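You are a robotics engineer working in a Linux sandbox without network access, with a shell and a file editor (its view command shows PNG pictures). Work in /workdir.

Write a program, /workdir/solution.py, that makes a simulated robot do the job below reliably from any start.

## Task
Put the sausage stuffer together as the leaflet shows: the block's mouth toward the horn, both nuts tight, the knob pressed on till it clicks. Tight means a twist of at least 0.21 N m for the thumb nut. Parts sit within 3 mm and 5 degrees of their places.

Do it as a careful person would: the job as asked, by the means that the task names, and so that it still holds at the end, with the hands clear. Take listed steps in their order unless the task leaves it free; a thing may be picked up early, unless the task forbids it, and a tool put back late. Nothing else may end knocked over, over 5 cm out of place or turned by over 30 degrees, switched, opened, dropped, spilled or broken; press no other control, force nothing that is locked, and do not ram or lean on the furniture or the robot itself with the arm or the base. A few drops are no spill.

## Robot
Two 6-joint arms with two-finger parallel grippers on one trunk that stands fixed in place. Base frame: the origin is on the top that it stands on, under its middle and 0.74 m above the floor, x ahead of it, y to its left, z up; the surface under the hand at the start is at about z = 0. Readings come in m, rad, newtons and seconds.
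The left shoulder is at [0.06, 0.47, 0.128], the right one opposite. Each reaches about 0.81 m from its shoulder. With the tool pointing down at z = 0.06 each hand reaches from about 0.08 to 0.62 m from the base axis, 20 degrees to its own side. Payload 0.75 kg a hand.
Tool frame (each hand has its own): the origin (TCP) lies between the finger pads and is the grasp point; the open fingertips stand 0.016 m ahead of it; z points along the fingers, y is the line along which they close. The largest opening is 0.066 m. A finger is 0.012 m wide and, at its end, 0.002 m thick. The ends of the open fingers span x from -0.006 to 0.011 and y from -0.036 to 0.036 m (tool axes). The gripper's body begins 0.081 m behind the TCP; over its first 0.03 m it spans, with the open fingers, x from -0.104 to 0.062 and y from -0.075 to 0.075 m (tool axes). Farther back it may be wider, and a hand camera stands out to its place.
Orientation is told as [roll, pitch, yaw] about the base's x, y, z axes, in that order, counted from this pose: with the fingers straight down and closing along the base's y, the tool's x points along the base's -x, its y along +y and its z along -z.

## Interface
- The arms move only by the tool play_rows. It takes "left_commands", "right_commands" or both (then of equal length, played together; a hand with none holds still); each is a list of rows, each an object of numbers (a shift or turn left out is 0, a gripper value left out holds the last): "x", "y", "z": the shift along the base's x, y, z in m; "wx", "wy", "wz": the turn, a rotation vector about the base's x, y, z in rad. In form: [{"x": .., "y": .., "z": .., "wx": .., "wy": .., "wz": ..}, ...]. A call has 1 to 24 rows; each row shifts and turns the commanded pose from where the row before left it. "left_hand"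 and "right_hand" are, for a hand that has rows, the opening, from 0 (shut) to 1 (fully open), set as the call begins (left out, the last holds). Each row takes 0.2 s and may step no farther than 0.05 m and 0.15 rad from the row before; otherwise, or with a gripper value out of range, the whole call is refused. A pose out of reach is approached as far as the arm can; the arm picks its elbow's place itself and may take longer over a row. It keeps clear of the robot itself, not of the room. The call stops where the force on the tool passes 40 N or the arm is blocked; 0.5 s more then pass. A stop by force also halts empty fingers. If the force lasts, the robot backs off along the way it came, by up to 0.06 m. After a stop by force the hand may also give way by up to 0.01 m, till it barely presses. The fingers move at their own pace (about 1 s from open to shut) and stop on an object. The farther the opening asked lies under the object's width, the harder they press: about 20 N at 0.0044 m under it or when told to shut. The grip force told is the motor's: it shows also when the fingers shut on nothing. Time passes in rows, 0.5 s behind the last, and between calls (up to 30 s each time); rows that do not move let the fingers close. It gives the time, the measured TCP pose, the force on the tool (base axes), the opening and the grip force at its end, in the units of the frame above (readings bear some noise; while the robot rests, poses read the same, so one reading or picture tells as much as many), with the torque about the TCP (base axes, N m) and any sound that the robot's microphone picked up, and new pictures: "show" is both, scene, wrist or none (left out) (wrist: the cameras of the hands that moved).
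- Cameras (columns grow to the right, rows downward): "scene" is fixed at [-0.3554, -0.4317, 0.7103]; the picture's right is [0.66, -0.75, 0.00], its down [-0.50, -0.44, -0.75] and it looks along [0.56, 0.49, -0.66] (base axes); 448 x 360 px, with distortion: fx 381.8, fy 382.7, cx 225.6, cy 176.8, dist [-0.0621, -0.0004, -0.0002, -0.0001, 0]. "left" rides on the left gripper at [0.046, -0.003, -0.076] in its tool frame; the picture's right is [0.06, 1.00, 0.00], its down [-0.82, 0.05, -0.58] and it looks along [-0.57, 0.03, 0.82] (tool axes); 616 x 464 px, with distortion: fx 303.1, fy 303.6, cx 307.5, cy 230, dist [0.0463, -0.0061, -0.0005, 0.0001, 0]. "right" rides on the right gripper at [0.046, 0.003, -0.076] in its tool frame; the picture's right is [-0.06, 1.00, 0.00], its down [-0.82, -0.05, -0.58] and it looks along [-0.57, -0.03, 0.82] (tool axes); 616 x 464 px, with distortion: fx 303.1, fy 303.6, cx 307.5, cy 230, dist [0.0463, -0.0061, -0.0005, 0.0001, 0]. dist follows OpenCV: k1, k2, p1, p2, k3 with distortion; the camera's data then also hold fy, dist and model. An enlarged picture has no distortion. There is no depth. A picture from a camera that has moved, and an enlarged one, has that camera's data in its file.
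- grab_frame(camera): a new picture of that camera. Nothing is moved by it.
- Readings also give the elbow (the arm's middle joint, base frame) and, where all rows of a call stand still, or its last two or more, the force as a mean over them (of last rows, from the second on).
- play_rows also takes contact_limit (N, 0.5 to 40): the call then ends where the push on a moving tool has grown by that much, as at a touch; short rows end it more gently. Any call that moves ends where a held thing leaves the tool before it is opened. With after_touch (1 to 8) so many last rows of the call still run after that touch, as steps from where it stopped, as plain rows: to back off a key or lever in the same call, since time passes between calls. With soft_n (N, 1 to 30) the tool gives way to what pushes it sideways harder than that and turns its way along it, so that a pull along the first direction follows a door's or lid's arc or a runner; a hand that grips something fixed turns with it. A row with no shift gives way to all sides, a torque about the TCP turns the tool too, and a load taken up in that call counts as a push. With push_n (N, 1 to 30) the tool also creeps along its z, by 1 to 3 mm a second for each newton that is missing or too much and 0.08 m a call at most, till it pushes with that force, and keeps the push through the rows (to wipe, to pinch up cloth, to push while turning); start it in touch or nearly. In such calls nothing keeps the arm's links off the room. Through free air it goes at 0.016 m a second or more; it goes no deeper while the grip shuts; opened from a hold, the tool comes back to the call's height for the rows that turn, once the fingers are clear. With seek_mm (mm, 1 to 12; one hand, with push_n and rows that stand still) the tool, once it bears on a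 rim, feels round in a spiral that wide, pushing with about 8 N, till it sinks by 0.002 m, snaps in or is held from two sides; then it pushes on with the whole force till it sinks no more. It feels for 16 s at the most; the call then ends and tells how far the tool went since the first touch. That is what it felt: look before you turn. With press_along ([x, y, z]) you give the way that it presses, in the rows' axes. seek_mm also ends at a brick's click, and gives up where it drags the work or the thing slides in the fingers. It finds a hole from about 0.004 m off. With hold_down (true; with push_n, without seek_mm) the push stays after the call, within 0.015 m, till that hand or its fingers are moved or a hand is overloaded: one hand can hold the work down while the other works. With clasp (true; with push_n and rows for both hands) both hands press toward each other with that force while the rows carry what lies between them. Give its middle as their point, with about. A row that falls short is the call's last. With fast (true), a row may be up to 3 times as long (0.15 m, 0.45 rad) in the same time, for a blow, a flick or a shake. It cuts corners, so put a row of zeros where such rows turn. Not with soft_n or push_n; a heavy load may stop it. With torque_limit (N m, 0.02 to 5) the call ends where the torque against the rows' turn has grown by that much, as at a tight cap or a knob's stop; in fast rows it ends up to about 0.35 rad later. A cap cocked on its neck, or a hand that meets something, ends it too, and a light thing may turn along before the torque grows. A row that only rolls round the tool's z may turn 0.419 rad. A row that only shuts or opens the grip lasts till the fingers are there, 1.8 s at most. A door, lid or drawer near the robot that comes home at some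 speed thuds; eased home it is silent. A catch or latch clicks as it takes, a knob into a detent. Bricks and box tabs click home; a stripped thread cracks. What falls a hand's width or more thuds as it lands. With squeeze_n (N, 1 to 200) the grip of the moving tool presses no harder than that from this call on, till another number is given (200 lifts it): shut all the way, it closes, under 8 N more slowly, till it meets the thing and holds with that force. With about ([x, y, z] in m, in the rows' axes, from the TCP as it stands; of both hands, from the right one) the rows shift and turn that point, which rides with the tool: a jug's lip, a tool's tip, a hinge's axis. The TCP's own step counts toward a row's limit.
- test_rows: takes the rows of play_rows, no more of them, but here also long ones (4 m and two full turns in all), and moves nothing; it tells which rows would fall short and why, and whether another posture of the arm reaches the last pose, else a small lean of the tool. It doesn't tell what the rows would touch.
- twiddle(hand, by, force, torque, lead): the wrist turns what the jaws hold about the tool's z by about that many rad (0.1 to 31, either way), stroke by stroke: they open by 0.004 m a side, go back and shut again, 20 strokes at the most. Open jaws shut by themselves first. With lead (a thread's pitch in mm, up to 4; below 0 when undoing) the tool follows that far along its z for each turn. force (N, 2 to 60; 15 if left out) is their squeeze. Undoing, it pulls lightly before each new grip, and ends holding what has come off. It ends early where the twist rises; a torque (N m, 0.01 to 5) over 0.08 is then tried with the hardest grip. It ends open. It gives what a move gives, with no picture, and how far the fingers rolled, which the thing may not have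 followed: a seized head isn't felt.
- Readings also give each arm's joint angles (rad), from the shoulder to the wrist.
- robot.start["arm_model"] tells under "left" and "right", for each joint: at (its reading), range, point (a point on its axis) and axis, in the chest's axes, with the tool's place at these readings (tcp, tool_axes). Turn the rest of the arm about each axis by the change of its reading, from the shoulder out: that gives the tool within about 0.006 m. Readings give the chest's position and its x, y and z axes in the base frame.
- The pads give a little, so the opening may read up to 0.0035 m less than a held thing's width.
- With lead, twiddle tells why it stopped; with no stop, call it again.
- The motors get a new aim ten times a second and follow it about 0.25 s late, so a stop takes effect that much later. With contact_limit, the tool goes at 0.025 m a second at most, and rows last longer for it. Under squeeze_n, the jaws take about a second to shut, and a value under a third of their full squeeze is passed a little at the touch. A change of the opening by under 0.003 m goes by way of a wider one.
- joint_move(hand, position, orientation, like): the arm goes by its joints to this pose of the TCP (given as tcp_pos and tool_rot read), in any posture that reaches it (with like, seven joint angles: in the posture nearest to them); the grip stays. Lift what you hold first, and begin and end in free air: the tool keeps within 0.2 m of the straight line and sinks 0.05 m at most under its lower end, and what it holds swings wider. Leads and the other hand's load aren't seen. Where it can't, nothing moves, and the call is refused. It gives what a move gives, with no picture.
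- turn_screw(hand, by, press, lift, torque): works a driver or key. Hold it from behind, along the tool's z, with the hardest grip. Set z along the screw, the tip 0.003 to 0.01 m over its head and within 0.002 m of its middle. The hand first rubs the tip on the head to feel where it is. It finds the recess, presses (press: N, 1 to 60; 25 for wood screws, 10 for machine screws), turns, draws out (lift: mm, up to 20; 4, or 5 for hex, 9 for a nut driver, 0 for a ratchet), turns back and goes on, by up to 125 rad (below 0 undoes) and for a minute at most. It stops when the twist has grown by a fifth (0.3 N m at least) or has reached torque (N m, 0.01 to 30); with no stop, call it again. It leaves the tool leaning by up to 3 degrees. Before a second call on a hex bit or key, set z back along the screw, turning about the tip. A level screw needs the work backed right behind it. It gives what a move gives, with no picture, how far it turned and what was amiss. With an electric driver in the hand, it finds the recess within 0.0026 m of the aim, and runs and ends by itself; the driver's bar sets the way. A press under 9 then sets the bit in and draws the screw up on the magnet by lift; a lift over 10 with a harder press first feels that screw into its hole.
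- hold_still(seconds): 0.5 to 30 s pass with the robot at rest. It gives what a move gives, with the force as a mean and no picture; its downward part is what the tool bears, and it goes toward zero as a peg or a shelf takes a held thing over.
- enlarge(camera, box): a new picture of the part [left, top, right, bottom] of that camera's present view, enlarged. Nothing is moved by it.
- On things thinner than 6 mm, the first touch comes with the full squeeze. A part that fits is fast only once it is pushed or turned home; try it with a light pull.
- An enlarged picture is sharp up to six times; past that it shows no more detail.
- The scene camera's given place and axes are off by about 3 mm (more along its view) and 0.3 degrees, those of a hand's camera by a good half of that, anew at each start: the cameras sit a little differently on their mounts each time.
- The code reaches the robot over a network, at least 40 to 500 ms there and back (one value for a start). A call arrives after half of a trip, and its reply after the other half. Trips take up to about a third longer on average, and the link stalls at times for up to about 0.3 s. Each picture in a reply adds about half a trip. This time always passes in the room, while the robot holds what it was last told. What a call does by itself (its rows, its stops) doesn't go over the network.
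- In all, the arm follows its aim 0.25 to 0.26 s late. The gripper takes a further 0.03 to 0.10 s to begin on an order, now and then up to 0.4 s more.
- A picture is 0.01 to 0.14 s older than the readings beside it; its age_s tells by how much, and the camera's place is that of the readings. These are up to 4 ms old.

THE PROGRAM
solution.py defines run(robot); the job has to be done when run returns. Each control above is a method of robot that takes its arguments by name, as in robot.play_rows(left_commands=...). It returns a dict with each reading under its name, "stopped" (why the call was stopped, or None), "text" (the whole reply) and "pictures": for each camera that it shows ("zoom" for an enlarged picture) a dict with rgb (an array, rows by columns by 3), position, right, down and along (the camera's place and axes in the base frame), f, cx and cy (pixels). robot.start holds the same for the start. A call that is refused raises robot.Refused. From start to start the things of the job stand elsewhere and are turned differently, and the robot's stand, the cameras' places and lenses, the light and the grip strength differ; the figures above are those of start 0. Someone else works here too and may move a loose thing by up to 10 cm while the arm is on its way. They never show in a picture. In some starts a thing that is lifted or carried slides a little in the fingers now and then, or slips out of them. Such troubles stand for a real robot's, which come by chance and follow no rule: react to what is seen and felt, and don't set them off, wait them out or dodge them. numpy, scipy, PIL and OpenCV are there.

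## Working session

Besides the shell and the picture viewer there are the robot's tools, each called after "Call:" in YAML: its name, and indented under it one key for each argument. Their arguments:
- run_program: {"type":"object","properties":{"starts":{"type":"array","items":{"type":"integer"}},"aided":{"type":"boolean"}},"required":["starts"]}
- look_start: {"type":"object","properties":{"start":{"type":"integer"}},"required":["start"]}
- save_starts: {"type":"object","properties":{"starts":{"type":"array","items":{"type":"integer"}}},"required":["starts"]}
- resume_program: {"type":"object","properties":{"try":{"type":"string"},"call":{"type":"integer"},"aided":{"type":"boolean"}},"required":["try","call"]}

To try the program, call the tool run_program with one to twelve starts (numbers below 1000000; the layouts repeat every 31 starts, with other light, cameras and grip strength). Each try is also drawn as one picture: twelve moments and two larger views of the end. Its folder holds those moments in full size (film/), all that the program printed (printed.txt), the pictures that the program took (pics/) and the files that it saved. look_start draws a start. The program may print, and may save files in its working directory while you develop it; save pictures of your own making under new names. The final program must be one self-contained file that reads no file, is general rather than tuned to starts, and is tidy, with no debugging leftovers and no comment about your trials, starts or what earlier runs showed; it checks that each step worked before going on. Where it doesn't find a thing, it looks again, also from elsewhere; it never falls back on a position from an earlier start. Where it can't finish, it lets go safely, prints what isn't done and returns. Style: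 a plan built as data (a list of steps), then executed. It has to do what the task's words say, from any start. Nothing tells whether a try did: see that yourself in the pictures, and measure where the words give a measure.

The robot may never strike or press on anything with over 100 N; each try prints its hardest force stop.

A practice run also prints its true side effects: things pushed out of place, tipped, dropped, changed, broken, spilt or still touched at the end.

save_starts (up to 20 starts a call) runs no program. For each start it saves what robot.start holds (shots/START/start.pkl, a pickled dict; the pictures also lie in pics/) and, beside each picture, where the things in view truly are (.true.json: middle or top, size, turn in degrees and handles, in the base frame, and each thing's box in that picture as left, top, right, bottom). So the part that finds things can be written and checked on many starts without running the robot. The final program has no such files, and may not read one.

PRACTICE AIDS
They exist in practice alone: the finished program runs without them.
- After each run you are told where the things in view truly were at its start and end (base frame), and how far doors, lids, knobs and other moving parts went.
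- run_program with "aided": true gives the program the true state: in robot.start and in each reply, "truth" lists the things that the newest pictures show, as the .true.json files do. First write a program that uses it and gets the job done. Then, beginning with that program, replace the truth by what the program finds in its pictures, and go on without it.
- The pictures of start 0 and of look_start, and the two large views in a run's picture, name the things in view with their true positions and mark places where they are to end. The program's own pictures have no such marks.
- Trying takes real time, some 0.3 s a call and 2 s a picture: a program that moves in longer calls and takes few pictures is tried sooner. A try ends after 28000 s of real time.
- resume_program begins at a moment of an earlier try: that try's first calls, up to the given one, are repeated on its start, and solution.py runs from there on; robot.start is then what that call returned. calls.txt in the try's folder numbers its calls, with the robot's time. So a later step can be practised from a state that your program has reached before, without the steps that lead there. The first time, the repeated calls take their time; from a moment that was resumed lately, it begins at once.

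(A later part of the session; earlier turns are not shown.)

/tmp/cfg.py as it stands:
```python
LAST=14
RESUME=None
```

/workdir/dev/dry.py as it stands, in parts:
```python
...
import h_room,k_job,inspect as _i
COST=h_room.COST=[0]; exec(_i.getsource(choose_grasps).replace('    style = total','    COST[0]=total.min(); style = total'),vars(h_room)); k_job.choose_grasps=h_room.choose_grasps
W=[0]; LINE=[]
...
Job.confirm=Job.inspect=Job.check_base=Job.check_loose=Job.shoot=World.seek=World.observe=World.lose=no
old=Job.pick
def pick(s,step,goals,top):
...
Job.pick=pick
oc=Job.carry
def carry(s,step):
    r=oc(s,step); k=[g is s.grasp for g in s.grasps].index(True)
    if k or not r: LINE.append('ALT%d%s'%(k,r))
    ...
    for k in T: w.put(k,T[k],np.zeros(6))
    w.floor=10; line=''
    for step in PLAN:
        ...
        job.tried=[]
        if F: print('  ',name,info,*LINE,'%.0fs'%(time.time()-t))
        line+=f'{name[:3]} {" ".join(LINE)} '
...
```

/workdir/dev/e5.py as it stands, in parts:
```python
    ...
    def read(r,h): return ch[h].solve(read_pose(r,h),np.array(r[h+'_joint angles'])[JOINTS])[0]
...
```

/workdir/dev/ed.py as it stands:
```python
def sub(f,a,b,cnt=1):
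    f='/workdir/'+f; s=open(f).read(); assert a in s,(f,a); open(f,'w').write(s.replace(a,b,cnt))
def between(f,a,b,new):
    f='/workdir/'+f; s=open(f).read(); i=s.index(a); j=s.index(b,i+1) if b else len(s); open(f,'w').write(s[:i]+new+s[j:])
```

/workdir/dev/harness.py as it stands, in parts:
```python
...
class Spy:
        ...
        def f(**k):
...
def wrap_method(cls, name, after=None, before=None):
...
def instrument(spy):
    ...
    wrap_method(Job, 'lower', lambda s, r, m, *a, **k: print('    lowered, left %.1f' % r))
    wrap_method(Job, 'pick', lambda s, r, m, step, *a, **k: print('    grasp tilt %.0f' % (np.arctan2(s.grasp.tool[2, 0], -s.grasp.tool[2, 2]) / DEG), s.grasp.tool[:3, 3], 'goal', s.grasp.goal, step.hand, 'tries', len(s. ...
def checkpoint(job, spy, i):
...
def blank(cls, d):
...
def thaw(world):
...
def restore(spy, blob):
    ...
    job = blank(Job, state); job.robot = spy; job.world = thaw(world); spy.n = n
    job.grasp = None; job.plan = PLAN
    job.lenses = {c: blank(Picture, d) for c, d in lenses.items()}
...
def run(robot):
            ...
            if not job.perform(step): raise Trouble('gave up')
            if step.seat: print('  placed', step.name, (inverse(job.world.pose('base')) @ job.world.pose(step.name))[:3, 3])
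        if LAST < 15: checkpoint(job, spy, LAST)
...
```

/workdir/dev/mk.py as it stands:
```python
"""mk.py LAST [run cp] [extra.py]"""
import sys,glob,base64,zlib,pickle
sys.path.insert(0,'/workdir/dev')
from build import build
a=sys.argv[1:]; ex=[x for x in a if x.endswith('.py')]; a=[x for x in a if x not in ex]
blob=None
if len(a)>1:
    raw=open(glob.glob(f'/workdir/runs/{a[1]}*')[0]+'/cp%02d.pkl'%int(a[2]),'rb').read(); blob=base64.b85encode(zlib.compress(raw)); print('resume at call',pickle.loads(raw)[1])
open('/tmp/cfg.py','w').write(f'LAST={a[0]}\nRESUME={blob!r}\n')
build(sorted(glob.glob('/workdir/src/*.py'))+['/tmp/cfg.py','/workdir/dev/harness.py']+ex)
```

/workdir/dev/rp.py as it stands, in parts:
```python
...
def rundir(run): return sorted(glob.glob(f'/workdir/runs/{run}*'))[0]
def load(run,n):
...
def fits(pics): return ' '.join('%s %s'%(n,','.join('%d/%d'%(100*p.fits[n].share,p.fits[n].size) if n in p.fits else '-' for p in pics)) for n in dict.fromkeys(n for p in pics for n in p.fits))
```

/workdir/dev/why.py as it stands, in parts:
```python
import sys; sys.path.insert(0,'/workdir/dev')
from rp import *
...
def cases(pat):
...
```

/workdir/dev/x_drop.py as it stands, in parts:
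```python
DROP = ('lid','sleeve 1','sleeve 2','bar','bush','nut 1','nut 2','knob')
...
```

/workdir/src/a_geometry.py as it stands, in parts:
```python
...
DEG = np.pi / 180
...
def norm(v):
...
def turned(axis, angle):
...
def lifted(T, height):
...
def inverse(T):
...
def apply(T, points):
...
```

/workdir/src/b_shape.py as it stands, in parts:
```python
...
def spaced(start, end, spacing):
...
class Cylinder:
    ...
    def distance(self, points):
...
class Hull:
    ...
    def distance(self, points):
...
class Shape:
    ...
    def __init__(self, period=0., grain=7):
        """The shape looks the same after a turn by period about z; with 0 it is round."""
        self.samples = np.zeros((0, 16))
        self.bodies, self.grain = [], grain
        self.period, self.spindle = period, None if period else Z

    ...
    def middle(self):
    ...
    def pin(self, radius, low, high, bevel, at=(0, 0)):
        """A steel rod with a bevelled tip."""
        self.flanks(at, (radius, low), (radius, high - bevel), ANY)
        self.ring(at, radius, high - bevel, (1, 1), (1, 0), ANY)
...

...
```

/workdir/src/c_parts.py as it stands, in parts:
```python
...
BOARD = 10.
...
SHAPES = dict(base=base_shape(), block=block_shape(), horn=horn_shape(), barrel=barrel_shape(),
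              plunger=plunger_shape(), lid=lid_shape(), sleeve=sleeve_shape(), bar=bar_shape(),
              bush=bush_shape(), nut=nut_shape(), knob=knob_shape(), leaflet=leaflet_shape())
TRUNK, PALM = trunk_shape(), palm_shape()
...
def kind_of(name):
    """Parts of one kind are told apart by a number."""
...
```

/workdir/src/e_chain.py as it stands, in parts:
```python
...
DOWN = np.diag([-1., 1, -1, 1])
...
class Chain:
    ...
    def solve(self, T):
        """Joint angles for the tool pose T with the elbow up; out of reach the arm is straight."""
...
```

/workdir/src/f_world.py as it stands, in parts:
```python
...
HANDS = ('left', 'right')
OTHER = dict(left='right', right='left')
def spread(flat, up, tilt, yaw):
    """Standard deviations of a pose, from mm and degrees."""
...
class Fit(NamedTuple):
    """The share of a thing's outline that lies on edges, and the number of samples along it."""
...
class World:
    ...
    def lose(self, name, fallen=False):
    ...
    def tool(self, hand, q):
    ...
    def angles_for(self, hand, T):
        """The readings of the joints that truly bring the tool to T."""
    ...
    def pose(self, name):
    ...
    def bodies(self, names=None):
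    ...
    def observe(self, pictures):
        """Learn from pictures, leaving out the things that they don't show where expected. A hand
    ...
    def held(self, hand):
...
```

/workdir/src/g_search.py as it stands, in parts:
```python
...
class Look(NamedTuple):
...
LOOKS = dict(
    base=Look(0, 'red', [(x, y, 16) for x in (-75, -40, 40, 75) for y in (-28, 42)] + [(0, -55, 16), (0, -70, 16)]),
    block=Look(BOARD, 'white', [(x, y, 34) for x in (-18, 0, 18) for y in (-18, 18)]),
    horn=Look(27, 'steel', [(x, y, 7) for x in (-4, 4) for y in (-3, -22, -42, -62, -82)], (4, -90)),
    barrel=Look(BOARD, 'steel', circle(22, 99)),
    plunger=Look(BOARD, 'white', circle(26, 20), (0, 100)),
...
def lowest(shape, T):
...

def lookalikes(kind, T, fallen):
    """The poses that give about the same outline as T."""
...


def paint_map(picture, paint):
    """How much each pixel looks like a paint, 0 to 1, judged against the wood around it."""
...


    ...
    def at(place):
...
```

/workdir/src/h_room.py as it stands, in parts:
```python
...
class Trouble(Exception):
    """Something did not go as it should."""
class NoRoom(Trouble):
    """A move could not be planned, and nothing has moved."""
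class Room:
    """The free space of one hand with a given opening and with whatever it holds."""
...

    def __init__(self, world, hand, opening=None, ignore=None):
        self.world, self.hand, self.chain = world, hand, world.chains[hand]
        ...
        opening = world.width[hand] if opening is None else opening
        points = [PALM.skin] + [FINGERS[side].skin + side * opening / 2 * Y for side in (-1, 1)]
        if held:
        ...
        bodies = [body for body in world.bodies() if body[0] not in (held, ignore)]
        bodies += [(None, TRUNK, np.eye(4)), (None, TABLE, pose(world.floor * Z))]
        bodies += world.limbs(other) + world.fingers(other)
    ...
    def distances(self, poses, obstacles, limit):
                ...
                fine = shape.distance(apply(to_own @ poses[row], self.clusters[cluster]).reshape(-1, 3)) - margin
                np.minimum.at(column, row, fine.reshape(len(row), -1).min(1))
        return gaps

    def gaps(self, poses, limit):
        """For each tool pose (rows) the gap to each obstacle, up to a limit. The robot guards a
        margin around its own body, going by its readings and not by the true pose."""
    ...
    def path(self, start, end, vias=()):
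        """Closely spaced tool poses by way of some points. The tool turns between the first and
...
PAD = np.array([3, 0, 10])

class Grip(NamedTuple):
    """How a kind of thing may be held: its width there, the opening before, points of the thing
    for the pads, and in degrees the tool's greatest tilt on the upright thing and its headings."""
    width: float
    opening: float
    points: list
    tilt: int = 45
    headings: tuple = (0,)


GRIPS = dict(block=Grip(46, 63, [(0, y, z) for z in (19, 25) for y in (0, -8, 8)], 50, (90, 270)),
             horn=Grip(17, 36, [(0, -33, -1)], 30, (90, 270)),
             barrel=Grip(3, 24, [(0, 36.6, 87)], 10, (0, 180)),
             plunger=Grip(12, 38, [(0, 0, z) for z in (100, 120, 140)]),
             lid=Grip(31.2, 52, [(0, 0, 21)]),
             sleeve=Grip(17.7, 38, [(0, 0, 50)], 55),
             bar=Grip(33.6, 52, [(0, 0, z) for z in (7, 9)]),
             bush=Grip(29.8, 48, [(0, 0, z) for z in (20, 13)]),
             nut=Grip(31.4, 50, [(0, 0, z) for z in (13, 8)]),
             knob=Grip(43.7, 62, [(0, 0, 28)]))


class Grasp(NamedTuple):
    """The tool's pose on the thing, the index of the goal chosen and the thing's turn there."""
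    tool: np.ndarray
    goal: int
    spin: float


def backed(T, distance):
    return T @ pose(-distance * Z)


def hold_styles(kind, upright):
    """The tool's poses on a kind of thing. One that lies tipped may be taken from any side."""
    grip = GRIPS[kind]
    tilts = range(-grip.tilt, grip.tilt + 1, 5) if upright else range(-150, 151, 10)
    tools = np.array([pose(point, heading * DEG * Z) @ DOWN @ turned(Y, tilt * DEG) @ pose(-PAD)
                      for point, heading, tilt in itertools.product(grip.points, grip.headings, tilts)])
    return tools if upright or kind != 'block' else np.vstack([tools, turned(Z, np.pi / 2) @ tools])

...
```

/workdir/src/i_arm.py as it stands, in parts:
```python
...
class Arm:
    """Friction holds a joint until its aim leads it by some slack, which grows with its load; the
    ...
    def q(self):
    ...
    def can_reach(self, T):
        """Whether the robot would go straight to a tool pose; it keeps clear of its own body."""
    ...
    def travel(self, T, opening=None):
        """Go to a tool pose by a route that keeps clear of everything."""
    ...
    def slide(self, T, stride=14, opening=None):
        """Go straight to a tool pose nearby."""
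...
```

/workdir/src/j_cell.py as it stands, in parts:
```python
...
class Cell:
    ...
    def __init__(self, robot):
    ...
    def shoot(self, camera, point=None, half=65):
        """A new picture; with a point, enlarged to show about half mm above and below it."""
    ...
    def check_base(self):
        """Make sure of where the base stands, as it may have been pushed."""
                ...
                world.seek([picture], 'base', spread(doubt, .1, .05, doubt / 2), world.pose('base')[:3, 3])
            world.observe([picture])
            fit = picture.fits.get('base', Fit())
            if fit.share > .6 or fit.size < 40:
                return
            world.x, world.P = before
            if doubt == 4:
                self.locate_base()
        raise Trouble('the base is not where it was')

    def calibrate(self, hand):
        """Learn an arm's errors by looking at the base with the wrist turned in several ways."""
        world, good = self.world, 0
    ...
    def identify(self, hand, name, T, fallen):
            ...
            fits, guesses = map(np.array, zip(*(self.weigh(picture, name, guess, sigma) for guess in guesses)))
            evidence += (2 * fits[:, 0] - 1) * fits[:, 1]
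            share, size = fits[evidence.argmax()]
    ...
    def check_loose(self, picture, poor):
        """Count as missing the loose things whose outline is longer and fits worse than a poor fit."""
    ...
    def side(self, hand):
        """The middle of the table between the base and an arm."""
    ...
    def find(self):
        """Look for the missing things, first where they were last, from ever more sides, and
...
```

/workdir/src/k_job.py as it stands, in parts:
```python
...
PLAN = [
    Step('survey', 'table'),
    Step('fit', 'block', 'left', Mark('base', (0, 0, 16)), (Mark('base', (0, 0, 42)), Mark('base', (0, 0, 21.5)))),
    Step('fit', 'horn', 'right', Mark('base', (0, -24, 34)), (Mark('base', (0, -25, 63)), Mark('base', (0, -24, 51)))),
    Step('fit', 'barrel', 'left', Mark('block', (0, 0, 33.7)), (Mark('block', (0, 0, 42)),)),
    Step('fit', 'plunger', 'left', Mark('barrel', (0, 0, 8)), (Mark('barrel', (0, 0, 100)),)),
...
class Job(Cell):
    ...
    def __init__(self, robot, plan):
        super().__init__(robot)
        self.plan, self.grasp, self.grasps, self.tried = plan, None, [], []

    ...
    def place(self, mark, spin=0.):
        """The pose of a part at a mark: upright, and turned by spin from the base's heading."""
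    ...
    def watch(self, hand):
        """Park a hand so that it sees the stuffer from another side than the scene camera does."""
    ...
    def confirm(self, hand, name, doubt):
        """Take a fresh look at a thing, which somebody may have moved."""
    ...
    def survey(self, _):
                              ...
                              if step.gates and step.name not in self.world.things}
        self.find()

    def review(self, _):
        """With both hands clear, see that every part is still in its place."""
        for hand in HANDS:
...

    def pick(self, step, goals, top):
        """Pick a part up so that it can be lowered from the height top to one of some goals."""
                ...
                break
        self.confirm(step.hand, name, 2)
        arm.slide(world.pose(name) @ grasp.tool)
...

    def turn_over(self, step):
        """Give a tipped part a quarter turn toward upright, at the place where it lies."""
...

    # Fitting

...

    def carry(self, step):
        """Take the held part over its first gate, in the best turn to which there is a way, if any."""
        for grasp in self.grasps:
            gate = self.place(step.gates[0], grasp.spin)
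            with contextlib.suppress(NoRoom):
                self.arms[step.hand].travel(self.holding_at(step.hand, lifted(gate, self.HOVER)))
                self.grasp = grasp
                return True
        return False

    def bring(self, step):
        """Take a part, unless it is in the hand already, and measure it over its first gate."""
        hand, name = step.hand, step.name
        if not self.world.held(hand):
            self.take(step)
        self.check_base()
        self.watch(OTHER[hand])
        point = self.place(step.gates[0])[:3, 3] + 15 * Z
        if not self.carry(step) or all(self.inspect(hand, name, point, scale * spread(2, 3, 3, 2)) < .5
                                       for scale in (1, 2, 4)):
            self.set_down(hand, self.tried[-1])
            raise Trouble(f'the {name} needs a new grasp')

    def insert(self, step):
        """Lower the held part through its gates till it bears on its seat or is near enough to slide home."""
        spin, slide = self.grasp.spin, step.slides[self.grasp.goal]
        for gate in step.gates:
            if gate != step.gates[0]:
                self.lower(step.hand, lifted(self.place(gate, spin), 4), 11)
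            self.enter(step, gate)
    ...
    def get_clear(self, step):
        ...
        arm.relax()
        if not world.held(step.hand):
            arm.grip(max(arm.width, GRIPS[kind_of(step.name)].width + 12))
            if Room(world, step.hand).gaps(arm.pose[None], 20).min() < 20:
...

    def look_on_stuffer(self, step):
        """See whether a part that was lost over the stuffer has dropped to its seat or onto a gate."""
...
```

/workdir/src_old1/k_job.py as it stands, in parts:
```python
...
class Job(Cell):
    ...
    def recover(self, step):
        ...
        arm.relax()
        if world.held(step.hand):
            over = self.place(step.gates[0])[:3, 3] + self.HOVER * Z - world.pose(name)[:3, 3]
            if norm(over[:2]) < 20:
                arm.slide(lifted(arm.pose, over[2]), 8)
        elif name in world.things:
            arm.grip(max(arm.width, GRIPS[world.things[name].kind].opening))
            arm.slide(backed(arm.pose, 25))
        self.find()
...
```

View /workdir/pics/m.png

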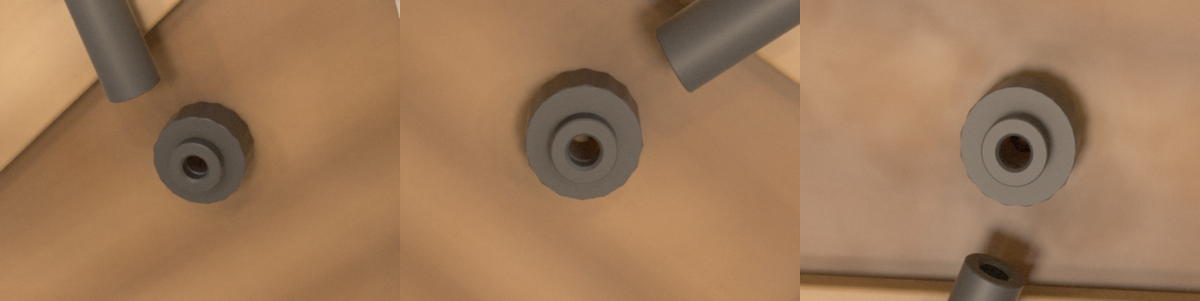

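```bash
cd /workdir; rm -rf src_old2; cp -r src src_old2; cat > /tmp/e.py <<'E'
import sys; sys.path.insert(0,'/workdir/dev')
from ed import *
sub('src/b_shape.py','''        self.samples = np.zeros((0, 16))
''','''        self.samples, self.pins = np.zeros((0, 16)), np.zeros((0, 4))
''')
sub('src/b_shape.py','''        """A steel rod with a bevelled tip."""
''','''        """A steel rod with a bevelled tip. Being thin, it is also kept as a row of balls."""
        self.pins = np.vstack([self.pins, [(*at, z, radius) for z in spaced(low, high - radius, 15)]])
''')
sub('src/j_cell.py','evidence += (2 * fits[:, 0] - 1) * fits[:, 1]','evidence += 2 * (fits[:, 0] - .3) * fits[:, 1]')
sub('src/h_room.py','''    def __init__(self, world, hand, opening=None, ignore=None):''','''    def __init__(self, world, hand, opening=None, floor=None, ignore=None):''')
sub('src/h_room.py','''        points = [PALM.skin] +''','''        floor = world.floor if floor is None else floor
        points = [PALM.skin] +''')
sub('src/h_room.py','pose(world.floor * Z)','pose(floor * Z)')
sub('src/h_room.py','''                np.minimum.at(column, row, fine.reshape(len(row), -1).min(1))
''','''                np.minimum.at(column, row, fine.reshape(len(row), -1).min(1))
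            if len(row) and len(shape.pins):
                balls = apply(inverse(to_own @ poses), shape.pins[:, :3]).reshape(-1, 3)
                np.minimum(column, (PALM.distance(balls).reshape(len(poses), -1) - shape.pins[:, 3]).min(1), out=column)
''')
between('src/h_room.py','class Grip(',None,'''class Grip(NamedTuple):
    """How a kind of thing may be held: its width there, the opening before, points of the thing
    for the pads, more of these for tight places, and in degrees the tool's greatest tilt on the
    upright thing and its headings."""
    width: float
    opening: float
    points: list
    spare: list = []
    tilt: int = 45
    headings: tuple = (0,)


GRIPS = dict(block=Grip(46, 63, [(0, y, z) for z in (19, 25) for y in (0, -8, 8)], [(0, 0, 11)], 50, (90, 270)),
             horn=Grip(17, 36, [(0, -33, -1)], [(0, y, -1) for y in (-23, -44, -74)], 30, (90, 270)),
             barrel=Grip(3, 24, [(0, 36.6, 87)], [], 10, (0, 180)),
             plunger=Grip(12, 38, [(0, 0, z) for z in (100, 120, 140)], [(0, 0, 75)]),
             lid=Grip(31.2, 52, [(0, 0, 21)]),
             sleeve=Grip(17.7, 38, [(0, 0, 50)], [(0, 0, 33)], 55),
             bar=Grip(33.6, 52, [(0, 0, z) for z in (7, 9)], [(x, 0, 8) for x in (-44, -22, 22, 44)]),
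             bush=Grip(29.8, 48, [(0, 0, z) for z in (20, 13)]),
             nut=Grip(31.4, 50, [(0, 0, z) for z in (13, 8)]),
             knob=Grip(43.7, 62, [(0, 0, 28)]))


class Grasp(NamedTuple):
    """The tool's pose on a thing, the opening before, the index of the goal chosen and the thing's
    turn there. If the thing is only to be put down elsewhere, spot is its pose there."""
    tool: np.ndarray
    opening: float
    goal: int
    spin: float
    spot: np.ndarray = None


def backed(T, distance):
    return T @ pose(-distance * Z)


def floor_under(shape, T):
    return np.clip(lowest(shape, T), 0, BOARD)


def hold_styles(kind, tight):
    """The tool's poses on a kind of thing. In a tight place it may be taken from any side."""
    grip = GRIPS[kind]
    tilts = range(-150, 151, 10) if tight else range(-grip.tilt, grip.tilt + 1, 5)
    tools = np.array([pose(point, heading * DEG * Z) @ DOWN @ turned(Y, tilt * DEG) @ pose(-PAD) for point, heading, tilt
                      in itertools.product(grip.points + tight * grip.spare, grip.headings, tilts)])
    return np.vstack([tools, turned(Z, np.pi / 2) @ tools]) if tight and kind == 'block' else tools


def choose_grasps(world, hand, name, T, goals, top, tight, tried):
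    """The cost and the best goals and turns of the hold with most room, both at the thing's pose T
    and on the way down from the height top to a goal. Holds like those already tried are shunned."""
    shape, grip = world.things[name].shape, GRIPS[kind_of(name)]
    spins = np.arange(0, 359 * DEG, shape.period or 15 * DEG)
    tools = turned(Z, spins) @ hold_styles(kind_of(name), tight)[:, None]
    opening = grip.width + 9 if tight else grip.opening
    room = Room(world, hand, opening, floor_under(shape, T) - 3 * tight)
    taken = T @ tools
    taking = room.cost(taken) + room.cost(backed(taken, 40)) + 8 * (1 + taken[..., 2, 2])
    for old in tried:
        taking += 40 * np.exp(-(((taken - old) / [.4, .4, .4, 20]) ** 2).sum((-2, -1)))
    promising = taking.min(1) < min(taking.min() + 80, 150)
    if not promising.any():
        return np.inf, []
    tools, taking = tools[promising], taking[promising]
    room = Room(world, hand, grip.width + 10, BOARD - 3 * tight, name)
    put, heights = goals[:, None, None] @ tools, top - goals[:, None, None, 2, 3]
    putting = sum(room.cost(lifted(put, share * heights)) for share in (0, .6, 1)) + room.cost(backed(put, 35))
    putting += 8 * (1 + put[..., 2, 2]) + .3 * (heights.max() - heights)
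    total = taking.min(1) + putting.min((0, 2))
    style = total.argmin()
    best = taking[style].argmin()
    change = world.angles_for(hand, put[:, style]) - world.angles_for(hand, T @ tools[style, best])
    costs = putting[:, style] + .3 * np.abs(change).sum(-1)
    return total[style], [Grasp(tools[style, best], opening, goal, spins[spin] - spins[best])
                          for (goal, spin), cost in sorted(np.ndenumerate(costs), key=lambda item: item[1])[:8]
                          if cost < costs.min() + 40]
''')
sub('src/k_job.py','''self.plan, self.grasp, self.grasps, self.tried = plan, None, [], []''','''self.plan, self.homes = plan, []
        self.grasp, self.grasps, self.tried = None, [], []''')
sub('src/k_job.py','''        self.find()

    def review''','''        self.find()
        self.homes = [T[:3, 3] for name, _, T in self.world.bodies() if LOOKS[kind_of(name)].height == BOARD]

    def review''')
between('src/k_job.py','    def pick(','''        self.confirm(step.hand, name, 2)''','''    def spots(self, step, tip):
        """Free poses for a part, tipped by an angle, at some of the places where the kit was laid out."""
        shape = SHAPES[kind_of(step.name)]
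        headings = np.outer(np.arange(8 if tip or shape.period else 1) * 45 * DEG, Z)
        homes = sorted(self.homes, key=lambda home: norm(home - self.side(step.hand)))
        goals = np.vstack([pose(home, headings) for home in homes]) @ turned(X, tip) @ pose(-shape.middle)
        goals = lifted(goals, BOARD - lowest(shape, goals))
        free = [all(other.distance(apply(inverse(U) @ T, shape.skin)).min() > 8
                    for name, other, U in self.world.bodies() if name != step.name) for T in goals]
        return goals[free][:3 * len(headings)]

    def choose(self, step):
        """The grasps for a part. At a rising penalty, it is held in an unusual way, or it is first
        stood up at a free spot, or laid on its side there. A sleeve may go on either way round."""
        world, name = self.world, step.name
        seats, T = lifted(self.place(step.seat), step.slides), world.pose(name)
        poses = [T, flipped(SHAPES['sleeve'], T)] if kind_of(name) == 'sleeve' and T[2, 2] < .9 else [T]
        ways = [(0, seats), (40, seats), (70, self.spots(step, 0)), (120, self.spots(step, np.pi / 2))]
        least, chosen = np.inf, None
        for (penalty, goals), T in itertools.product(ways, poses):
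            if penalty < least and len(goals):
                top = (self.place(step.gates[0]) if goals is seats else goals[0])[2, 3] + self.HOVER
                cost, grasps = choose_grasps(world, step.hand, name, T, goals, top, penalty > 0, self.tried)
                if cost < min(200, least - penalty):
                    world.put(name, T, np.zeros(6))
                    least, chosen = cost + penalty, grasps if goals is seats else [
                        grasp._replace(spot=goals[grasp.goal] @ turned(Z, grasp.spin)) for grasp in grasps]
        if not chosen:
            raise NoRoom(f'the {step.hand} hand has no room to handle the {name}')
        return chosen

    def pick(self, step):
        """See that the loose things are where they were, and pick a part up."""
        world, arm, name = self.world, self.arms[step.hand], step.name
        grip = GRIPS[kind_of(name)]
        self.check_loose(self.shoot('scene'), Fit(.2, 10))
        self.find()
        self.watch(OTHER[step.hand])
        world.floor = floor_under(world.things[name].shape, world.pose(name))
        for _ in range(8):
            self.grasps = self.choose(step)
            grasp = self.grasps[0]
            self.tried.append(world.pose(name) @ grasp.tool)
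            arm.travel(backed(self.tried[-1], 40), grasp.opening)
            if arm.can_reach(backed(self.tried[-1], -2)):
                break
''')
sub('src/k_job.py','''        world.observe([picture])

    def holding_at''','''        world.observe([picture])
        self.draw_out(step)

    def draw_out(self, step):
        """If the held part is on the stuffer, lift it straight up over its first gate."""
        arm, T = self.arms[step.hand], self.world.pose(step.name)
        way = (self.place(step.gates[0]) - T)[:3, 3]
        if norm(way[:2]) < 20 and T[2, 2] > .9:
            arm.slide(lifted(arm.pose, way[2] + self.HOVER), 8)

    def holding_at''')
between('src/k_job.py','    def turn_over(','    # Fitting','')
between('src/k_job.py','    def carry(','    def insert(','''    def carry(self, step):
        """Take the held part over its first gate or its spot, in the best turn to which there is a
        way, and measure it there; tells whether that worked."""
        hand, name = step.hand, step.name
        self.check_base()
        self.watch(OTHER[hand])
        for grasp in self.grasps:
            goal = self.place(step.gates[0], grasp.spin) if grasp.spot is None else grasp.spot
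            with contextlib.suppress(NoRoom):
                self.arms[hand].travel(self.holding_at(hand, lifted(goal, self.HOVER)))
                self.grasp = grasp
                return any(self.inspect(hand, name, goal[:3, 3] + 15 * Z, scale * spread(2, 3, 3, 2)) > .5
                           for scale in (1, 2, 4))
        return False

    def bring(self, step):
        """Get a part over its first gate, putting it down for a new grasp as often as need be."""
        for _ in range(4):
            if not self.world.held(step.hand):
                self.pick(step)
            if not self.carry(step):
                self.set_down(step.hand, self.tried[-1])
            elif self.grasp.spot is not None:
                self.set_down(step.hand, self.holding_at(step.hand, self.grasp.spot))
            else:
                return
        raise Trouble(f'no grasp on the {step.name} serves')

''')
between('src/k_job.py','''        if not world.held(step.hand):
            arm.grip(max''','    def look_on_stuffer','''        if world.held(step.hand):
            return self.draw_out(step)
        arm.grip(max(arm.width, GRIPS[kind_of(step.name)].width + 12))
        if Room(world, step.hand).gaps(arm.pose[None], 20).min() < 20:
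            arm.slide(backed(arm.pose, 30))

''')
between('src/g_search.py','def lookalikes','def paint_map','''def flipped(shape, T, turn=np.pi * X):
    return T @ pose(shape.middle, turn) @ pose(-shape.middle)


def lookalikes(kind, T, fallen):
    """The poses that give about the same outline as T."""
    if kind == 'block':
        turns = Rotation.create_group('O' if fallen else 'C4').as_rotvec()
    elif kind == 'horn':
        turns = [0 * Z, np.pi * Z]
    else:
        turns = [0 * X, np.pi * X][:1 + (fallen and kind not in ('sleeve', 'bar', 'plunger'))]
    return flipped(SHAPES[kind], T, turns)


''')
sub('dev/harness.py',"""    wrap_method(Job, 'pick', lambda s, r, m, step, *a, **k: print('    grasp tilt %.0f' % (np.arctan2(s.grasp.tool[2, 0], -s.grasp.tool[2, 2]) / DEG), s.grasp.tool[:3, 3], 'goal', s.grasp.goal, step.hand, 'tries', len(s.tried)))""",
"""    wrap_method(Job, 'choose', lambda s, r, m, step: print('    grasp tilt' if r[0].spot is None else '  RELOCATE', '%.0f' % (np.arctan2(r[0].tool[2, 0], -r[0].tool[2, 2]) / DEG), apply(r[0].tool, PAD), 'open', r[0].opening, 'goal', r[0].goal, '' if r[0].spot is None else r[0].spot[:3, 2:].T.ravel(), step.hand, 'tries', len(s.tried), 'cpu %.0f' % (time.process_time() - m)), lambda *a: time.process_time())""")
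sub('dev/harness.py',"if step.seat: print('  placed'","if step.name in job.world.things: print('  placed'")
sub('dev/harness.py',"job.grasp = None; job.plan = PLAN","job.grasp = None; job.plan = PLAN; job.homes = getattr(job, 'homes', None) or HOMES")
sub('dev/mk.py',"blob=None","blob=None; homes=[]")
sub('dev/mk.py',"open('/tmp/cfg.py','w').write(f'LAST","if blob:\n    from rp import homes_of; homes=[h.tolist() for h in homes_of(a[1])]\nopen('/tmp/cfg.py','w').write(f'HOMES=list(np.array({homes}))\\nLAST")
open('/workdir/dev/rp.py','a').write('''def homes_of(run):
    w=thaw(pickle.load(open(rundir(run)+'/cp00.pkl','rb'))[3]); return [T[:3,3] for n,_,T in w.bodies() if LOOKS[kind_of(n)].height==BOARD]
''')
between('dev/why.py','def why',None,'''import k_job
def spy(*a):
    t=time.time(); c,g=choose_grasps(*a); print('%.0f(%d,%.0fs)'%(min(c,999),len(a[4]),time.time()-t),end=' '); return c,g
k_job.choose_grasps=spy
def why(run,n,name):
    w,p,a,tr=load(run,n); job=blank(Job,dict(world=w,tried=[],homes=homes_of(run))); step=[s for s in PLAN if s.name==name][0]; T=w.pose(name)
    print(run,name,w.middle(name),T[:3,2])
    for hand in (step.hand,OTHER[step.hand]):
        w.q[OTHER[hand]]=w.chains[OTHER[hand]].solve(pose(w.chains[OTHER[hand]].shoulder*[1,.55,0]+(150,0,300))@DOWN); print('   ',hand,end=' ')
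        try: g=job.choose(step._replace(hand=hand))[0]; print('tilt %.0f'%(np.arctan2(g.tool[2,0],-g.tool[2,2])/DEG),apply(g.tool,PAD),g.opening,g.goal,None if g.spot is None else g.spot[:3,2:].T.ravel()); break
        except NoRoom: print('none')
if __name__=='__main__':
    for r in sys.argv[1:]:
        for c in cases(r): why(*c)
''')
E
python3 /tmp/e.py; python3 dev/why.py 024 > /tmp/o1 2>&1 & python3 dev/why.py 021 023_start7 > /tmp/o2 2>&1; wait; cat /tmp/o1 /tmp/o2
```

```text
024_start0 sleeve 1 [260.0 -212.3 19.0] [-1.0 0.2 -0.0]
    right 999(5,1s) 72(5,2s) 35(5,3s) 25(5,6s) tilt 90 [0.0 0.0 50.0] 26.7 0 None
024_start0 sleeve 2 [243.8 -109.2 15.0] [0.3 0.9 -0.2]
    right 999(5,0s) 10(5,1s) tilt 55 [0.0 0.0 50.0] 38 1 None
024_start0 nut 2 [255.9 -91.0 8.5] [1.0 -0.0 0.2]
    right 999(1,1s) 999(1,1s) 999(3,1s) 999(24,1s) none
    left 999(1,0s) 999(1,1s) 999(3,1s) 999(24,1s) none
024_start16 horn [125.9 -29.8 17.2] [-0.3 0.0 1.0]
    right 999(1,0s) 999(1,1s) 999(8,1s) 999(8,1s) none
    left 999(1,0s) 999(1,1s) 999(8,1s) 999(8,1s) none
024_start19 sleeve 2 [285.8 -58.1 9.9] [-0.1 1.0 -0.0]
    right 999(5,0s) 152(5,1s) 547(5,1s) 35(5,3s) 999(3,1s) 26(3,3s) tilt 70 [0.0 0.0 50.0] 26.7 1 None
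024_start19 bar [131.4 -164.0 21.3] [-0.0 0.1 1.0]
    right 999(1,0s) 14(1,0s) tilt -10 [-22.0 0.0 8.0] 42.6 0 None
021_start3 block [291.5 16.0 24.8] [-0.8 -0.6 0.0]
    left 999(1,0s) 999(1,1s) 999(8,1s) 999(8,2s) none
    right 999(1,0s) 999(1,1s) 999(8,1s) 999(8,2s) none
021_start4 barrel [357.1 168.8 42.0] [1.0 0.1 0.1]
    left 999(1,0s) 999(1,1s) 999(2,1s) 999(16,1s) none
    right 999(1,0s) 999(1,0s) 999(2,0s) 999(16,0s) none
023_start7 barrel [268.9 148.9 48.6] [0.8 0.5 -0.2]
    left 999(1,0s) 999(1,1s) 157(2,1s) 148(16,2s) tilt -90 [35.4 -9.5 87.0] 12 0 [0.0 0.0 1.0 76.5 211.7 9.5]
```

```bash
cd /workdir; cat > /tmp/e.py <<'E'
import sys; sys.path.insert(0,'/workdir/dev')
from ed import *
between('src/k_job.py','    def choose(','''                top = (self''','''    def choose(self, step):
        """The grasps for a part. At a rising penalty, it is held in an unusual way, or it is first
        stood up at a free spot, or laid on its side there."""
        world, name = self.world, step.name
        seats, poses = lifted(self.place(step.seat), step.slides), equivalents(kind_of(name), world.pose(name))
        ways = [(0, seats, poses[0])]
        for penalty, goals in ((40, seats), (70, self.spots(step, 0)), (120, self.spots(step, np.pi / 2))):
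            ways += [(penalty, goals, T) for T in poses]
        least, chosen = np.inf, None
        for penalty, goals, T in ways:
            if penalty < least and len(goals):
''')
sub('src/g_search.py','def lookalikes','''def equivalents(kind, T):
    """Some poses that describe the very same thing as T."""
    if kind == 'horn':
        return T @ turned(Y, np.array([0, 20, -20]) * DEG)
    return [T, flipped(SHAPES[kind], T)] if kind == 'sleeve' and T[2, 2] < .9 else [T]


def lookalikes''')
E
python3 /tmp/e.py; python3 dev/why.py 024_start16; cat > /tmp/a.py <<'E'
import sys; sys.path.insert(0,'/workdir/dev')
from why import *
for r in sys.argv[1:]:
  for run,n,name in cases(r):
    w,p,a,tr=load(run,n); T=w.pose(name); th=w.things[name]; print(run,w.pose('leaflet')[:3,3],w.pose('base')[:3,3])
    for hand in HANDS:
        w.q[OTHER[hand]]=w.chains[OTHER[hand]].solve(pose(w.chains[OTHER[hand]].shoulder*[1,.55,0]+(150,0,300))@DOWN)
        spins=np.arange(0,359*DEG,th.shape.period or 15*DEG); tools=(turned(Z,spins)@hold_styles(th.kind,True)[:,None]).reshape(-1,4,4)
        room=Room(w,hand,GRIPS[th.kind].width+9,-3); taken=T@tools; c=room.cost(taken)+room.cost(backed(taken,40))
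        names=list(w.things)+['trunk','table']+['o']*5+['guard']
        for i in c.argsort()[:2]: print('  ',hand,'%.0f'%c[i],'x',taken[i][:3,0],'z',taken[i][:3,2],[{a:round(float(b),1) for a,b in zip(names,g) if b<8} for g in room.gaps(np.array([taken[i],backed(taken[i],40)]),12)])
E
python3 /tmp/a.py 021_start3 024_start16
```

```text
024_start16 horn [125.9 -29.8 17.2] [-0.3 0.0 1.0]
    right 999(1,0s) 999(1,1s) 16(1,1s) 999(1,1s) tilt -10 [0.0 -33.0 -1.0] 26 0 None
021_start3 [325.2 -38.4 0.0] [214.4 29.5 0.2]
   left 9 x [-0.8 -0.6 0.0] z [0.0 -0.1 -1.0] [{'block': 5.3}, {}]
   left 9 x [-0.8 -0.6 0.0] z [0.0 -0.1 -1.0] [{'block': 5.3}, {}]
   right 9 x [-0.8 -0.6 0.0] z [0.0 -0.1 -1.0] [{'block': 5.3}, {}]
   right 9 x [-0.8 -0.6 0.0] z [0.0 -0.1 -1.0] [{'block': 5.3}, {}]
024_start16 [317.8 42.0 0.0] [196.9 41.9 0.2]
   left 164 x [1.0 -0.1 -0.2] z [-0.2 0.0 -1.0] [{'base': 3.5, 'horn': 5.5, 'table': 3.5, 'guard': 7.1}, {'base': 0.2}]
   left 241 x [1.0 -0.1 0.1] z [0.1 -0.0 -1.0] [{'base': -0.2, 'horn': 4.2}, {'base': 0.1}]
   right 273 x [1.0 -0.1 -0.2] z [-0.2 0.0 -1.0] [{'base': 3.5, 'horn': 5.5, 'table': 3.5, 'guard': -0.1}, {'base': 0.2}]
   right 307 x [1.0 -0.1 0.1] z [0.1 -0.0 -1.0] [{'base': -0.2, 'horn': 4.2, 'guard': 1.5}, {'base': 0.1}]
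```

```bash
cd /workdir; cat > /tmp/e.py <<'E'
import sys; sys.path.insert(0,'/workdir/dev')
from ed import *
between('src/k_job.py','        headings = np.outer','        goals = lifted(goals, BOARD','''        turns = np.array([turned(Z, heading * DEG) @ turned(X, tip) @ turned(Z, roll * DEG)
                          for heading in range(0, 360, 45 if tip or shape.period else 360)
                          for roll in range(0, 360, 90 if tip and shape.period else 360)])
        homes = sorted(self.homes, key=lambda home: norm(home - self.side(step.hand)))
        goals = np.vstack([pose(home) @ turns for home in homes]) @ pose(-shape.middle)
''')
sub('src/k_job.py','3 * len(headings)]','3 * len(turns)]')
s=open('/workdir/dev/dry.py').read()
i=s.index('COST=h_room'); j=s.index('W=[0]')
s=s[:i]+'''COST=[]
def spy(*a):
    c,g=h_room.choose_grasps(*a); COST.append((c,g and g[0].tool)); return c,g
k_job.choose_grasps=spy
'''+s[j:]
i=s.index('old=Job.pick'); j=s.index('oc=Job.carry')
s=s[:i]+'''old=Job.choose
def choose(s,step):
    COST.clear(); gs=old(s,step); g=gs[0]; c=[c for c,t in COST if t is g.tool][0]
    LINE.append('%s%d/%d=%d%s%s'%(step.hand[0],round(np.arccos(np.clip(-g.tool[2,2],-1,1))/DEG)*np.sign(g.tool[2,0]),g.goal,c,'t'*(g.opening!=GRIPS[kind_of(step.name)].opening),'' if g.spot is None else 'UP' if g.spot[2,2]>.9 else 'LIE')); return gs
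Job.choose=choose
'''+s[j:]
s=s.replace("k=[g is s.grasp for g in s.grasps].index(True)","k=([g is s.grasp for g in s.grasps]+[True]).index(True)").replace("    w.floor=10;","    job.homes=[U[:3,3] for n,_,U in w.bodies() if LOOKS[kind_of(n)].height==BOARD]\n    w.floor=10;").replace("%(time.time()-t))","%(time.time()-t),flush=True)")
open('/workdir/dev/dry.py','w').write(s)
E
python3 /tmp/e.py; (python3 dev/why.py 021_start3; python3 dev/dry.py 5 16 3; timeout 400 python3 dev/dry.py -f 1) > /tmp/o1 2>&1 & timeout 560 python3 dev/dry.py -f 0 2 3 > /tmp/o2 2>&1; wait; cat /tmp/o1 /tmp/o2
```

```text
021_start3 block [291.5 16.0 24.8] [-0.8 -0.6 0.0]
    left 999(1,0s) 999(1,1s) 999(8,1s) 9(32,2s) tilt 90 [-8.0 0.0 19.0] 55 19 [0.0 1.0 0.0 72.2 192.6 32.2]
START 5 [183.5  32.4   0. ] -92 14
    blo l-30/0=10 hor r0/0=3 bar l0/0=0 plu l0/0=0 lid l0/0=7 sle r-5/0=1 sle r35/2=11 bar r-10/0=5 bus r-15/0=33 nut r0/0=4 nut r-20/0=8 kno r-15/0=1 
START 16 [198.4  44.4   0. ] -95 14
    blo l-25/0=13 hor r0/0=3 bar l0/0=0 plu l0/0=0 lid l0/0=7 sle r-5/0=1 sle r50/1=11 bar r-15/0=6 bus r-15/0=34 nut r0/0=4 nut r-25/0=9 kno r-20/0=1 
START 3 [217.1  30.2   0. ] -102 14
    blo l35/0=7 hor r0/0=3 bar l0/0=0 plu l-5/0=0 lid l0/0=7 sle r-5/0=1 sle r-30/3=12 bar r-15/0=5 bus r-15/0=33 nut r0/0=4 nut r-25/0=9 kno r-15/0=1 
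START 1 [202.4  22.3   0. ] -70 14
   block [ 50.6 219.9  30.9] [-0.  0.  1.] l-35/0=5 8s
   horn [ 121.7 -106.    20.9] [-0.  -0.1  1. ] r5/0=17 4s
   barrel [220.6 313.1  48.1] [-0.9 -0.4  0. ] l10/0=16 T:left hand has no free wa FAIL:right hand has no room t 3s
   plunger [176.9 156.1  21.8] [ 1.  -0.1 -0.2] l70/0=16t 7s
   lid [ 95.3 171.1  12.5] [0. 0. 1.] l0/0=7 2s
   sleeve 1 [226.9 -88.    8.4] [-0.9 -0.4  0. ] r80/0=31t 16s
   sleeve 2 [219.  -97.2   8.4] [0.6 0.8 0. ] r-80/3=42t 16s
   bar [ 107.2 -262.5    5.8] [0. 0. 1.] r5/0=57 5s
   bush [ 257.7 -290.6   10.7] [ 0. -0. -1.] r130/22=35tLIE r-45/0=49 19s
   nut 1 [140.8 -65.1  15.6] [1.  0.3 0. ] r90/0=23t 8s
   nut 2 [ 198.1 -151.5    8.7] [ 0. -0. -1.] r130/7=27tLIE r-70/0=31t 29s
   knob [ 165.6 -267.8   21.4] [ 0.5 -0.8  0. ] r-45/0=5 3s
START 0 [213.   30.5   0. ] -104 14
   block [ 82.7 192.9  33.2] [-0.3  0.9 -0. ] l40/0=8 4s
   horn [ 130.6 -106.3   20.9] [-0.1  0.   1. ] r5/0=18 5s
   barrel [262.8 325.5  38.1] [-0.1 -1.   0. ] l-90/0=155t 19s
   plunger [204.  199.4  31.8] [-0.7 -0.7 -0.2] l45/0=8 8s
   lid [129.2 117.6  12.4] [0. 0. 1.] l0/0=7 5s
   sleeve 1 [ 221.3 -134.4   18.4] [ 1.  -0.2  0. ] r90/0=26t 8s
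   sleeve 2 [275.4 -69.    8.4] [0.1 1.  0. ] r-70/2=44t 12s
   bar [ 139.6 -217.2   15.8] [0. 0. 1.] r-10/0=37t 6s
   bush [196.5 -75.   20.7] [-0.  0. -1.] r130/16=37tLIE r-45/0=45 14s
   nut 1 [200.5 -90.6  25.6] [ 0.9 -0.5  0. ] r35/0=9 3s
   nut 2 [ 163.1 -195.5    8.7] [-0. -0. -1.] r130/7=27tLIE r-60/0=31t 22s
   knob [207.5 -95.   20.4] [-0. -0. -1.] r130/23=15tLIE r70/0=14t 11s
START 2 [157.4  -0.4   0. ] -85 14
   block [ 55.4 128.7  23.2] [-0.5  0.9 -0. ] l40/0=13tUP l-25/0=13 14s
   horn [ 64.8 -96.1  20.9] [-0.1 -0.   1. ] r-10/0=26 7s
   barrel [223.5 301.6  38.1] [ 0.7 -0.7  0. ] l60/0=154t 14s
   plunger [182.4 171.   31.8] [-1.   0.2 -0.2] l45/0=7 5s
   lid [152.1 132.7  22.4] [0. 0. 1.] l0/0=8 3s
   sleeve 1 [243.7 -94.2   8.4] [-0.  1.  0.] r90/0=26t 8s
   sleeve 2 [ 213.4 -224.7   18.4] [-0.7 -0.7  0. ] r-80/3=41t 15s
   bar [  78.2 -180.8    5.8] [0. 0. 1.] r0/0=44 7s
   bush [ 230.8 -257.8   24.9] [ 0.4 -0.9  0. ] r-45/0=41 5s
   nut 1 [ 178.5 -131.8    8.7] [-0.  0. -1.] r130/2=28tLIE r45/0=9 20s
   nut 2 [ 190.3 -110.6   15.6] [ 0.5 -0.9  0. ] r-45/0=9 5s
   knob [ 186.2 -123.6   21.4] [0. 1. 0.] r90/0=18t 9s
START 3 [217.1  30.2   0. ] -102 14
   block [147.2 120.3  22.2] [0.6 0.8 0. ] l100/17=7tLIE l-60/4=20tUP l-25/0=13 25s
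   horn [104.5 -64.7  10.9] [-0.1 -0.   1. ] r-5/0=18 3s
   barrel [225.7 306.7  48.1] [-0.1 -1.   0. ] l-90/0=155t 16s
   plunger [162.6 142.6  21.8] [-1.  -0.  -0.2] l45/0=7 10s
   lid [103.4 142.2  22.4] [0. 0. 1.] l0/0=7 3s
   sleeve 1 [ 284.3 -169.7    8.4] [0.6 0.8 0. ] r90/0=26t 5s
   sleeve 2 [159.1 -75.4  18.4] [ 0.2 -1.   0. ] r-70/2=42t 11s
   bar [122.4 -92.    5.8] [0. 0. 1.] r-10/0=61 2s
   bush [ 186.5 -262.2   14.9] [ 0.9 -0.5  0. ] r30/1=103tUP r-15/0=33 12s
   nut 1 [201.8 -86.7  18.7] [ 0. -0. -1.] r130/22=28tLIE r70/0=17t 15s
   nut 2 [ 164.4 -229.2   18.7] [-0. -0. -1.] r130/7=27tLIE r-70/0=27t 17s
   knob [ 185.8 -261.4   30.4] [-0.  0. -1.] r130/15=15tLIE r45/0=13 11s
```

```bash
cd /workdir; cat > /tmp/e.py <<'E'
import sys; sys.path.insert(0,'/workdir/dev')
from ed import *
between('src/h_room.py','class Grip(','class Grasp','''class Grip(NamedTuple):
    """How a kind of thing may be held: its width there, the opening before, points of the thing
    for the pads, and in degrees the tool's greatest tilt and its headings. The spare points and
    tilt are for tight places."""
    width: float
    opening: float
    points: list
    tilt: int = 45
    headings: tuple = (0,)
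    spare_points: list = []
    spare_tilt: int = 150


GRIPS = dict(block=Grip(46, 63, [(0, y, z) for z in (19, 25) for y in (0, -8, 8)], 50, (90, 270), [(0, 0, 11)]),
             horn=Grip(17, 36, [(0, -33, -1)], 30, (90, 270), [(0, y, -1) for y in (-23, -44, -74)]),
             barrel=Grip(3, 24, [(0, 36.6, 87)], 10, (0, 180), spare_tilt=30),
             plunger=Grip(12, 38, [(0, 0, z) for z in (100, 120, 140)], spare_points=[(0, 0, 75)]),
             lid=Grip(31.2, 52, [(0, 0, 21)]),
             sleeve=Grip(17.7, 38, [(0, 0, 50)], 55, spare_points=[(0, 0, 33)]),
             bar=Grip(33.6, 52, [(0, 0, z) for z in (7, 9)], spare_points=[(x, 0, 8) for x in (-44, -22, 22, 44)]),
             bush=Grip(29.8, 48, [(0, 0, z) for z in (20, 13)]),
             nut=Grip(31.4, 50, [(0, 0, z) for z in (13, 8)]),
             knob=Grip(43.7, 62, [(0, 0, 28)]))


''')
sub('src/h_room.py','range(-150, 151, 10) if tight','range(-grip.spare_tilt, grip.spare_tilt + 1, 10) if tight')
sub('src/h_room.py','tight * grip.spare,','tight * grip.spare_points,')
between('src/k_job.py','    def pick(','''        self.confirm(step.hand, name, 2)''','''    def approach(self, step):
        """Bring the open fingers in front of a part for a grasp that the arm can reach; gives that grasp."""
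        arm = self.arms[step.hand]
        for _ in range(8):
            self.grasps = self.choose(step)
            self.tried.append(self.world.pose(step.name) @ self.grasps[0].tool)
            with contextlib.suppress(NoRoom):
                arm.travel(backed(self.tried[-1], 40), self.grasps[0].opening)
                if arm.can_reach(backed(self.tried[-1], -2)):
                    return self.grasps[0]
        raise NoRoom(f'the {step.hand} hand does not get at the {step.name}')

    def pick(self, step):
        """See that the loose things are where they were, and pick a part up."""
        world, arm, name = self.world, self.arms[step.hand], step.name
        grip = GRIPS[kind_of(name)]
        self.check_loose(self.shoot('scene'), Fit(.2, 10))
        self.find()
        self.watch(OTHER[step.hand])
        world.floor = floor_under(world.things[name].shape, world.pose(name))
        grasp = self.approach(step)
''')
open('/workdir/dev/x_drop.py','w').write('''DROP = dict(block=2, horn=1, barrel=2, plunger=1, lid=0, sleeve=1, bar=1, bush=2, nut=2, knob=2)
def prepare(job):
    rng = np.random.default_rng(int(abs(job.robot.start['left_tcp_pos'][0]) * 1e4) + 7); done = {}; state = {}
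    follow, play, perform, approach = Arm.follow, Arm.play, Job.perform, Job.approach
    def new_approach(s, step):
        if s.world.pose(step.name)[2, 2] < .9: done[step.name] = 9
        return approach(s, step)
    def new_follow(s, poses, strides, opening=None):
        name = s.world.held(s.hand)
        if name and len(poses) > 9 and done.get(name, 0) < DROP[kind_of(name)]: done[name] = done.get(name, 0) + 1; state['cut'] = True
        return follow(s, poses, strides, opening)
    def new_play(s, aims, *a, **k):
        if state.pop('cut', 0):
            n = 1 + int(len(aims) * rng.uniform(.1, .45)); play(s, aims[:n]); name = s.world.held(s.hand)
            print('DROP', name, s.robot.n, '%d/%d' % (n, len(aims)), s.world.pose(name)[:3, 3])
            play(s, aims[n:n + 2], 66); s.grip(0); s.world.lose(name, True); raise Trouble('dropped but caught')
        return play(s, aims, *a, **k)
    def new_perform(s, step):
        if step.action == 'tighten' and (step.name in state or NOTIGHT): return True
        if perform(s, step): return True
        print('GAVE UP', step.name); state[step.name] = 1; s.world.missing.clear()
        return kind_of(step.name) in ('horn', 'bush', 'nut', 'lid', 'sleeve')
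    Arm.follow, Arm.play, Job.perform, Job.approach = new_follow, new_play, new_perform, new_approach
NOTIGHT = True
''')
E
python3 /tmp/e.py; timeout 200 python3 dev/dry.py -f 1 | head -5; python3 dev/mk.py 14 dev/x_drop.py
```

```text
START 1 [202.4  22.3   0. ] -70 14
   block [ 50.6 219.9  30.9] [-0.  0.  1.] l-35/0=5 6s
   horn [ 121.7 -106.    20.9] [-0.  -0.1  1. ] r5/0=17 3s
   barrel [220.6 313.1  48.1] [-0.9 -0.4  0. ] l10/0=16 l10/0=51 8s
   plunger [176.9 156.1  21.8] [ 1.  -0.1 -0.2] l70/0=16t 6s
2424 lines
Traceback (most recent call last):
  File "/workdir/dev/dry.py", line 69, in <module>
    if F: print('  ',name,info,*LINE,'%.0fs'%(time.time()-t),flush=True)
          ~~~~~^^^^^^^^^^^^^^^^^^^^^^^^^^^^^^^^^^^^^^^^^^^^^^^^^^^^^^^^^
BrokenPipeError: [Errno 32] Broken pipe
Exception ignored on flushing sys.stdout:
BrokenPipeError: [Errno 32] Broken pipe
```

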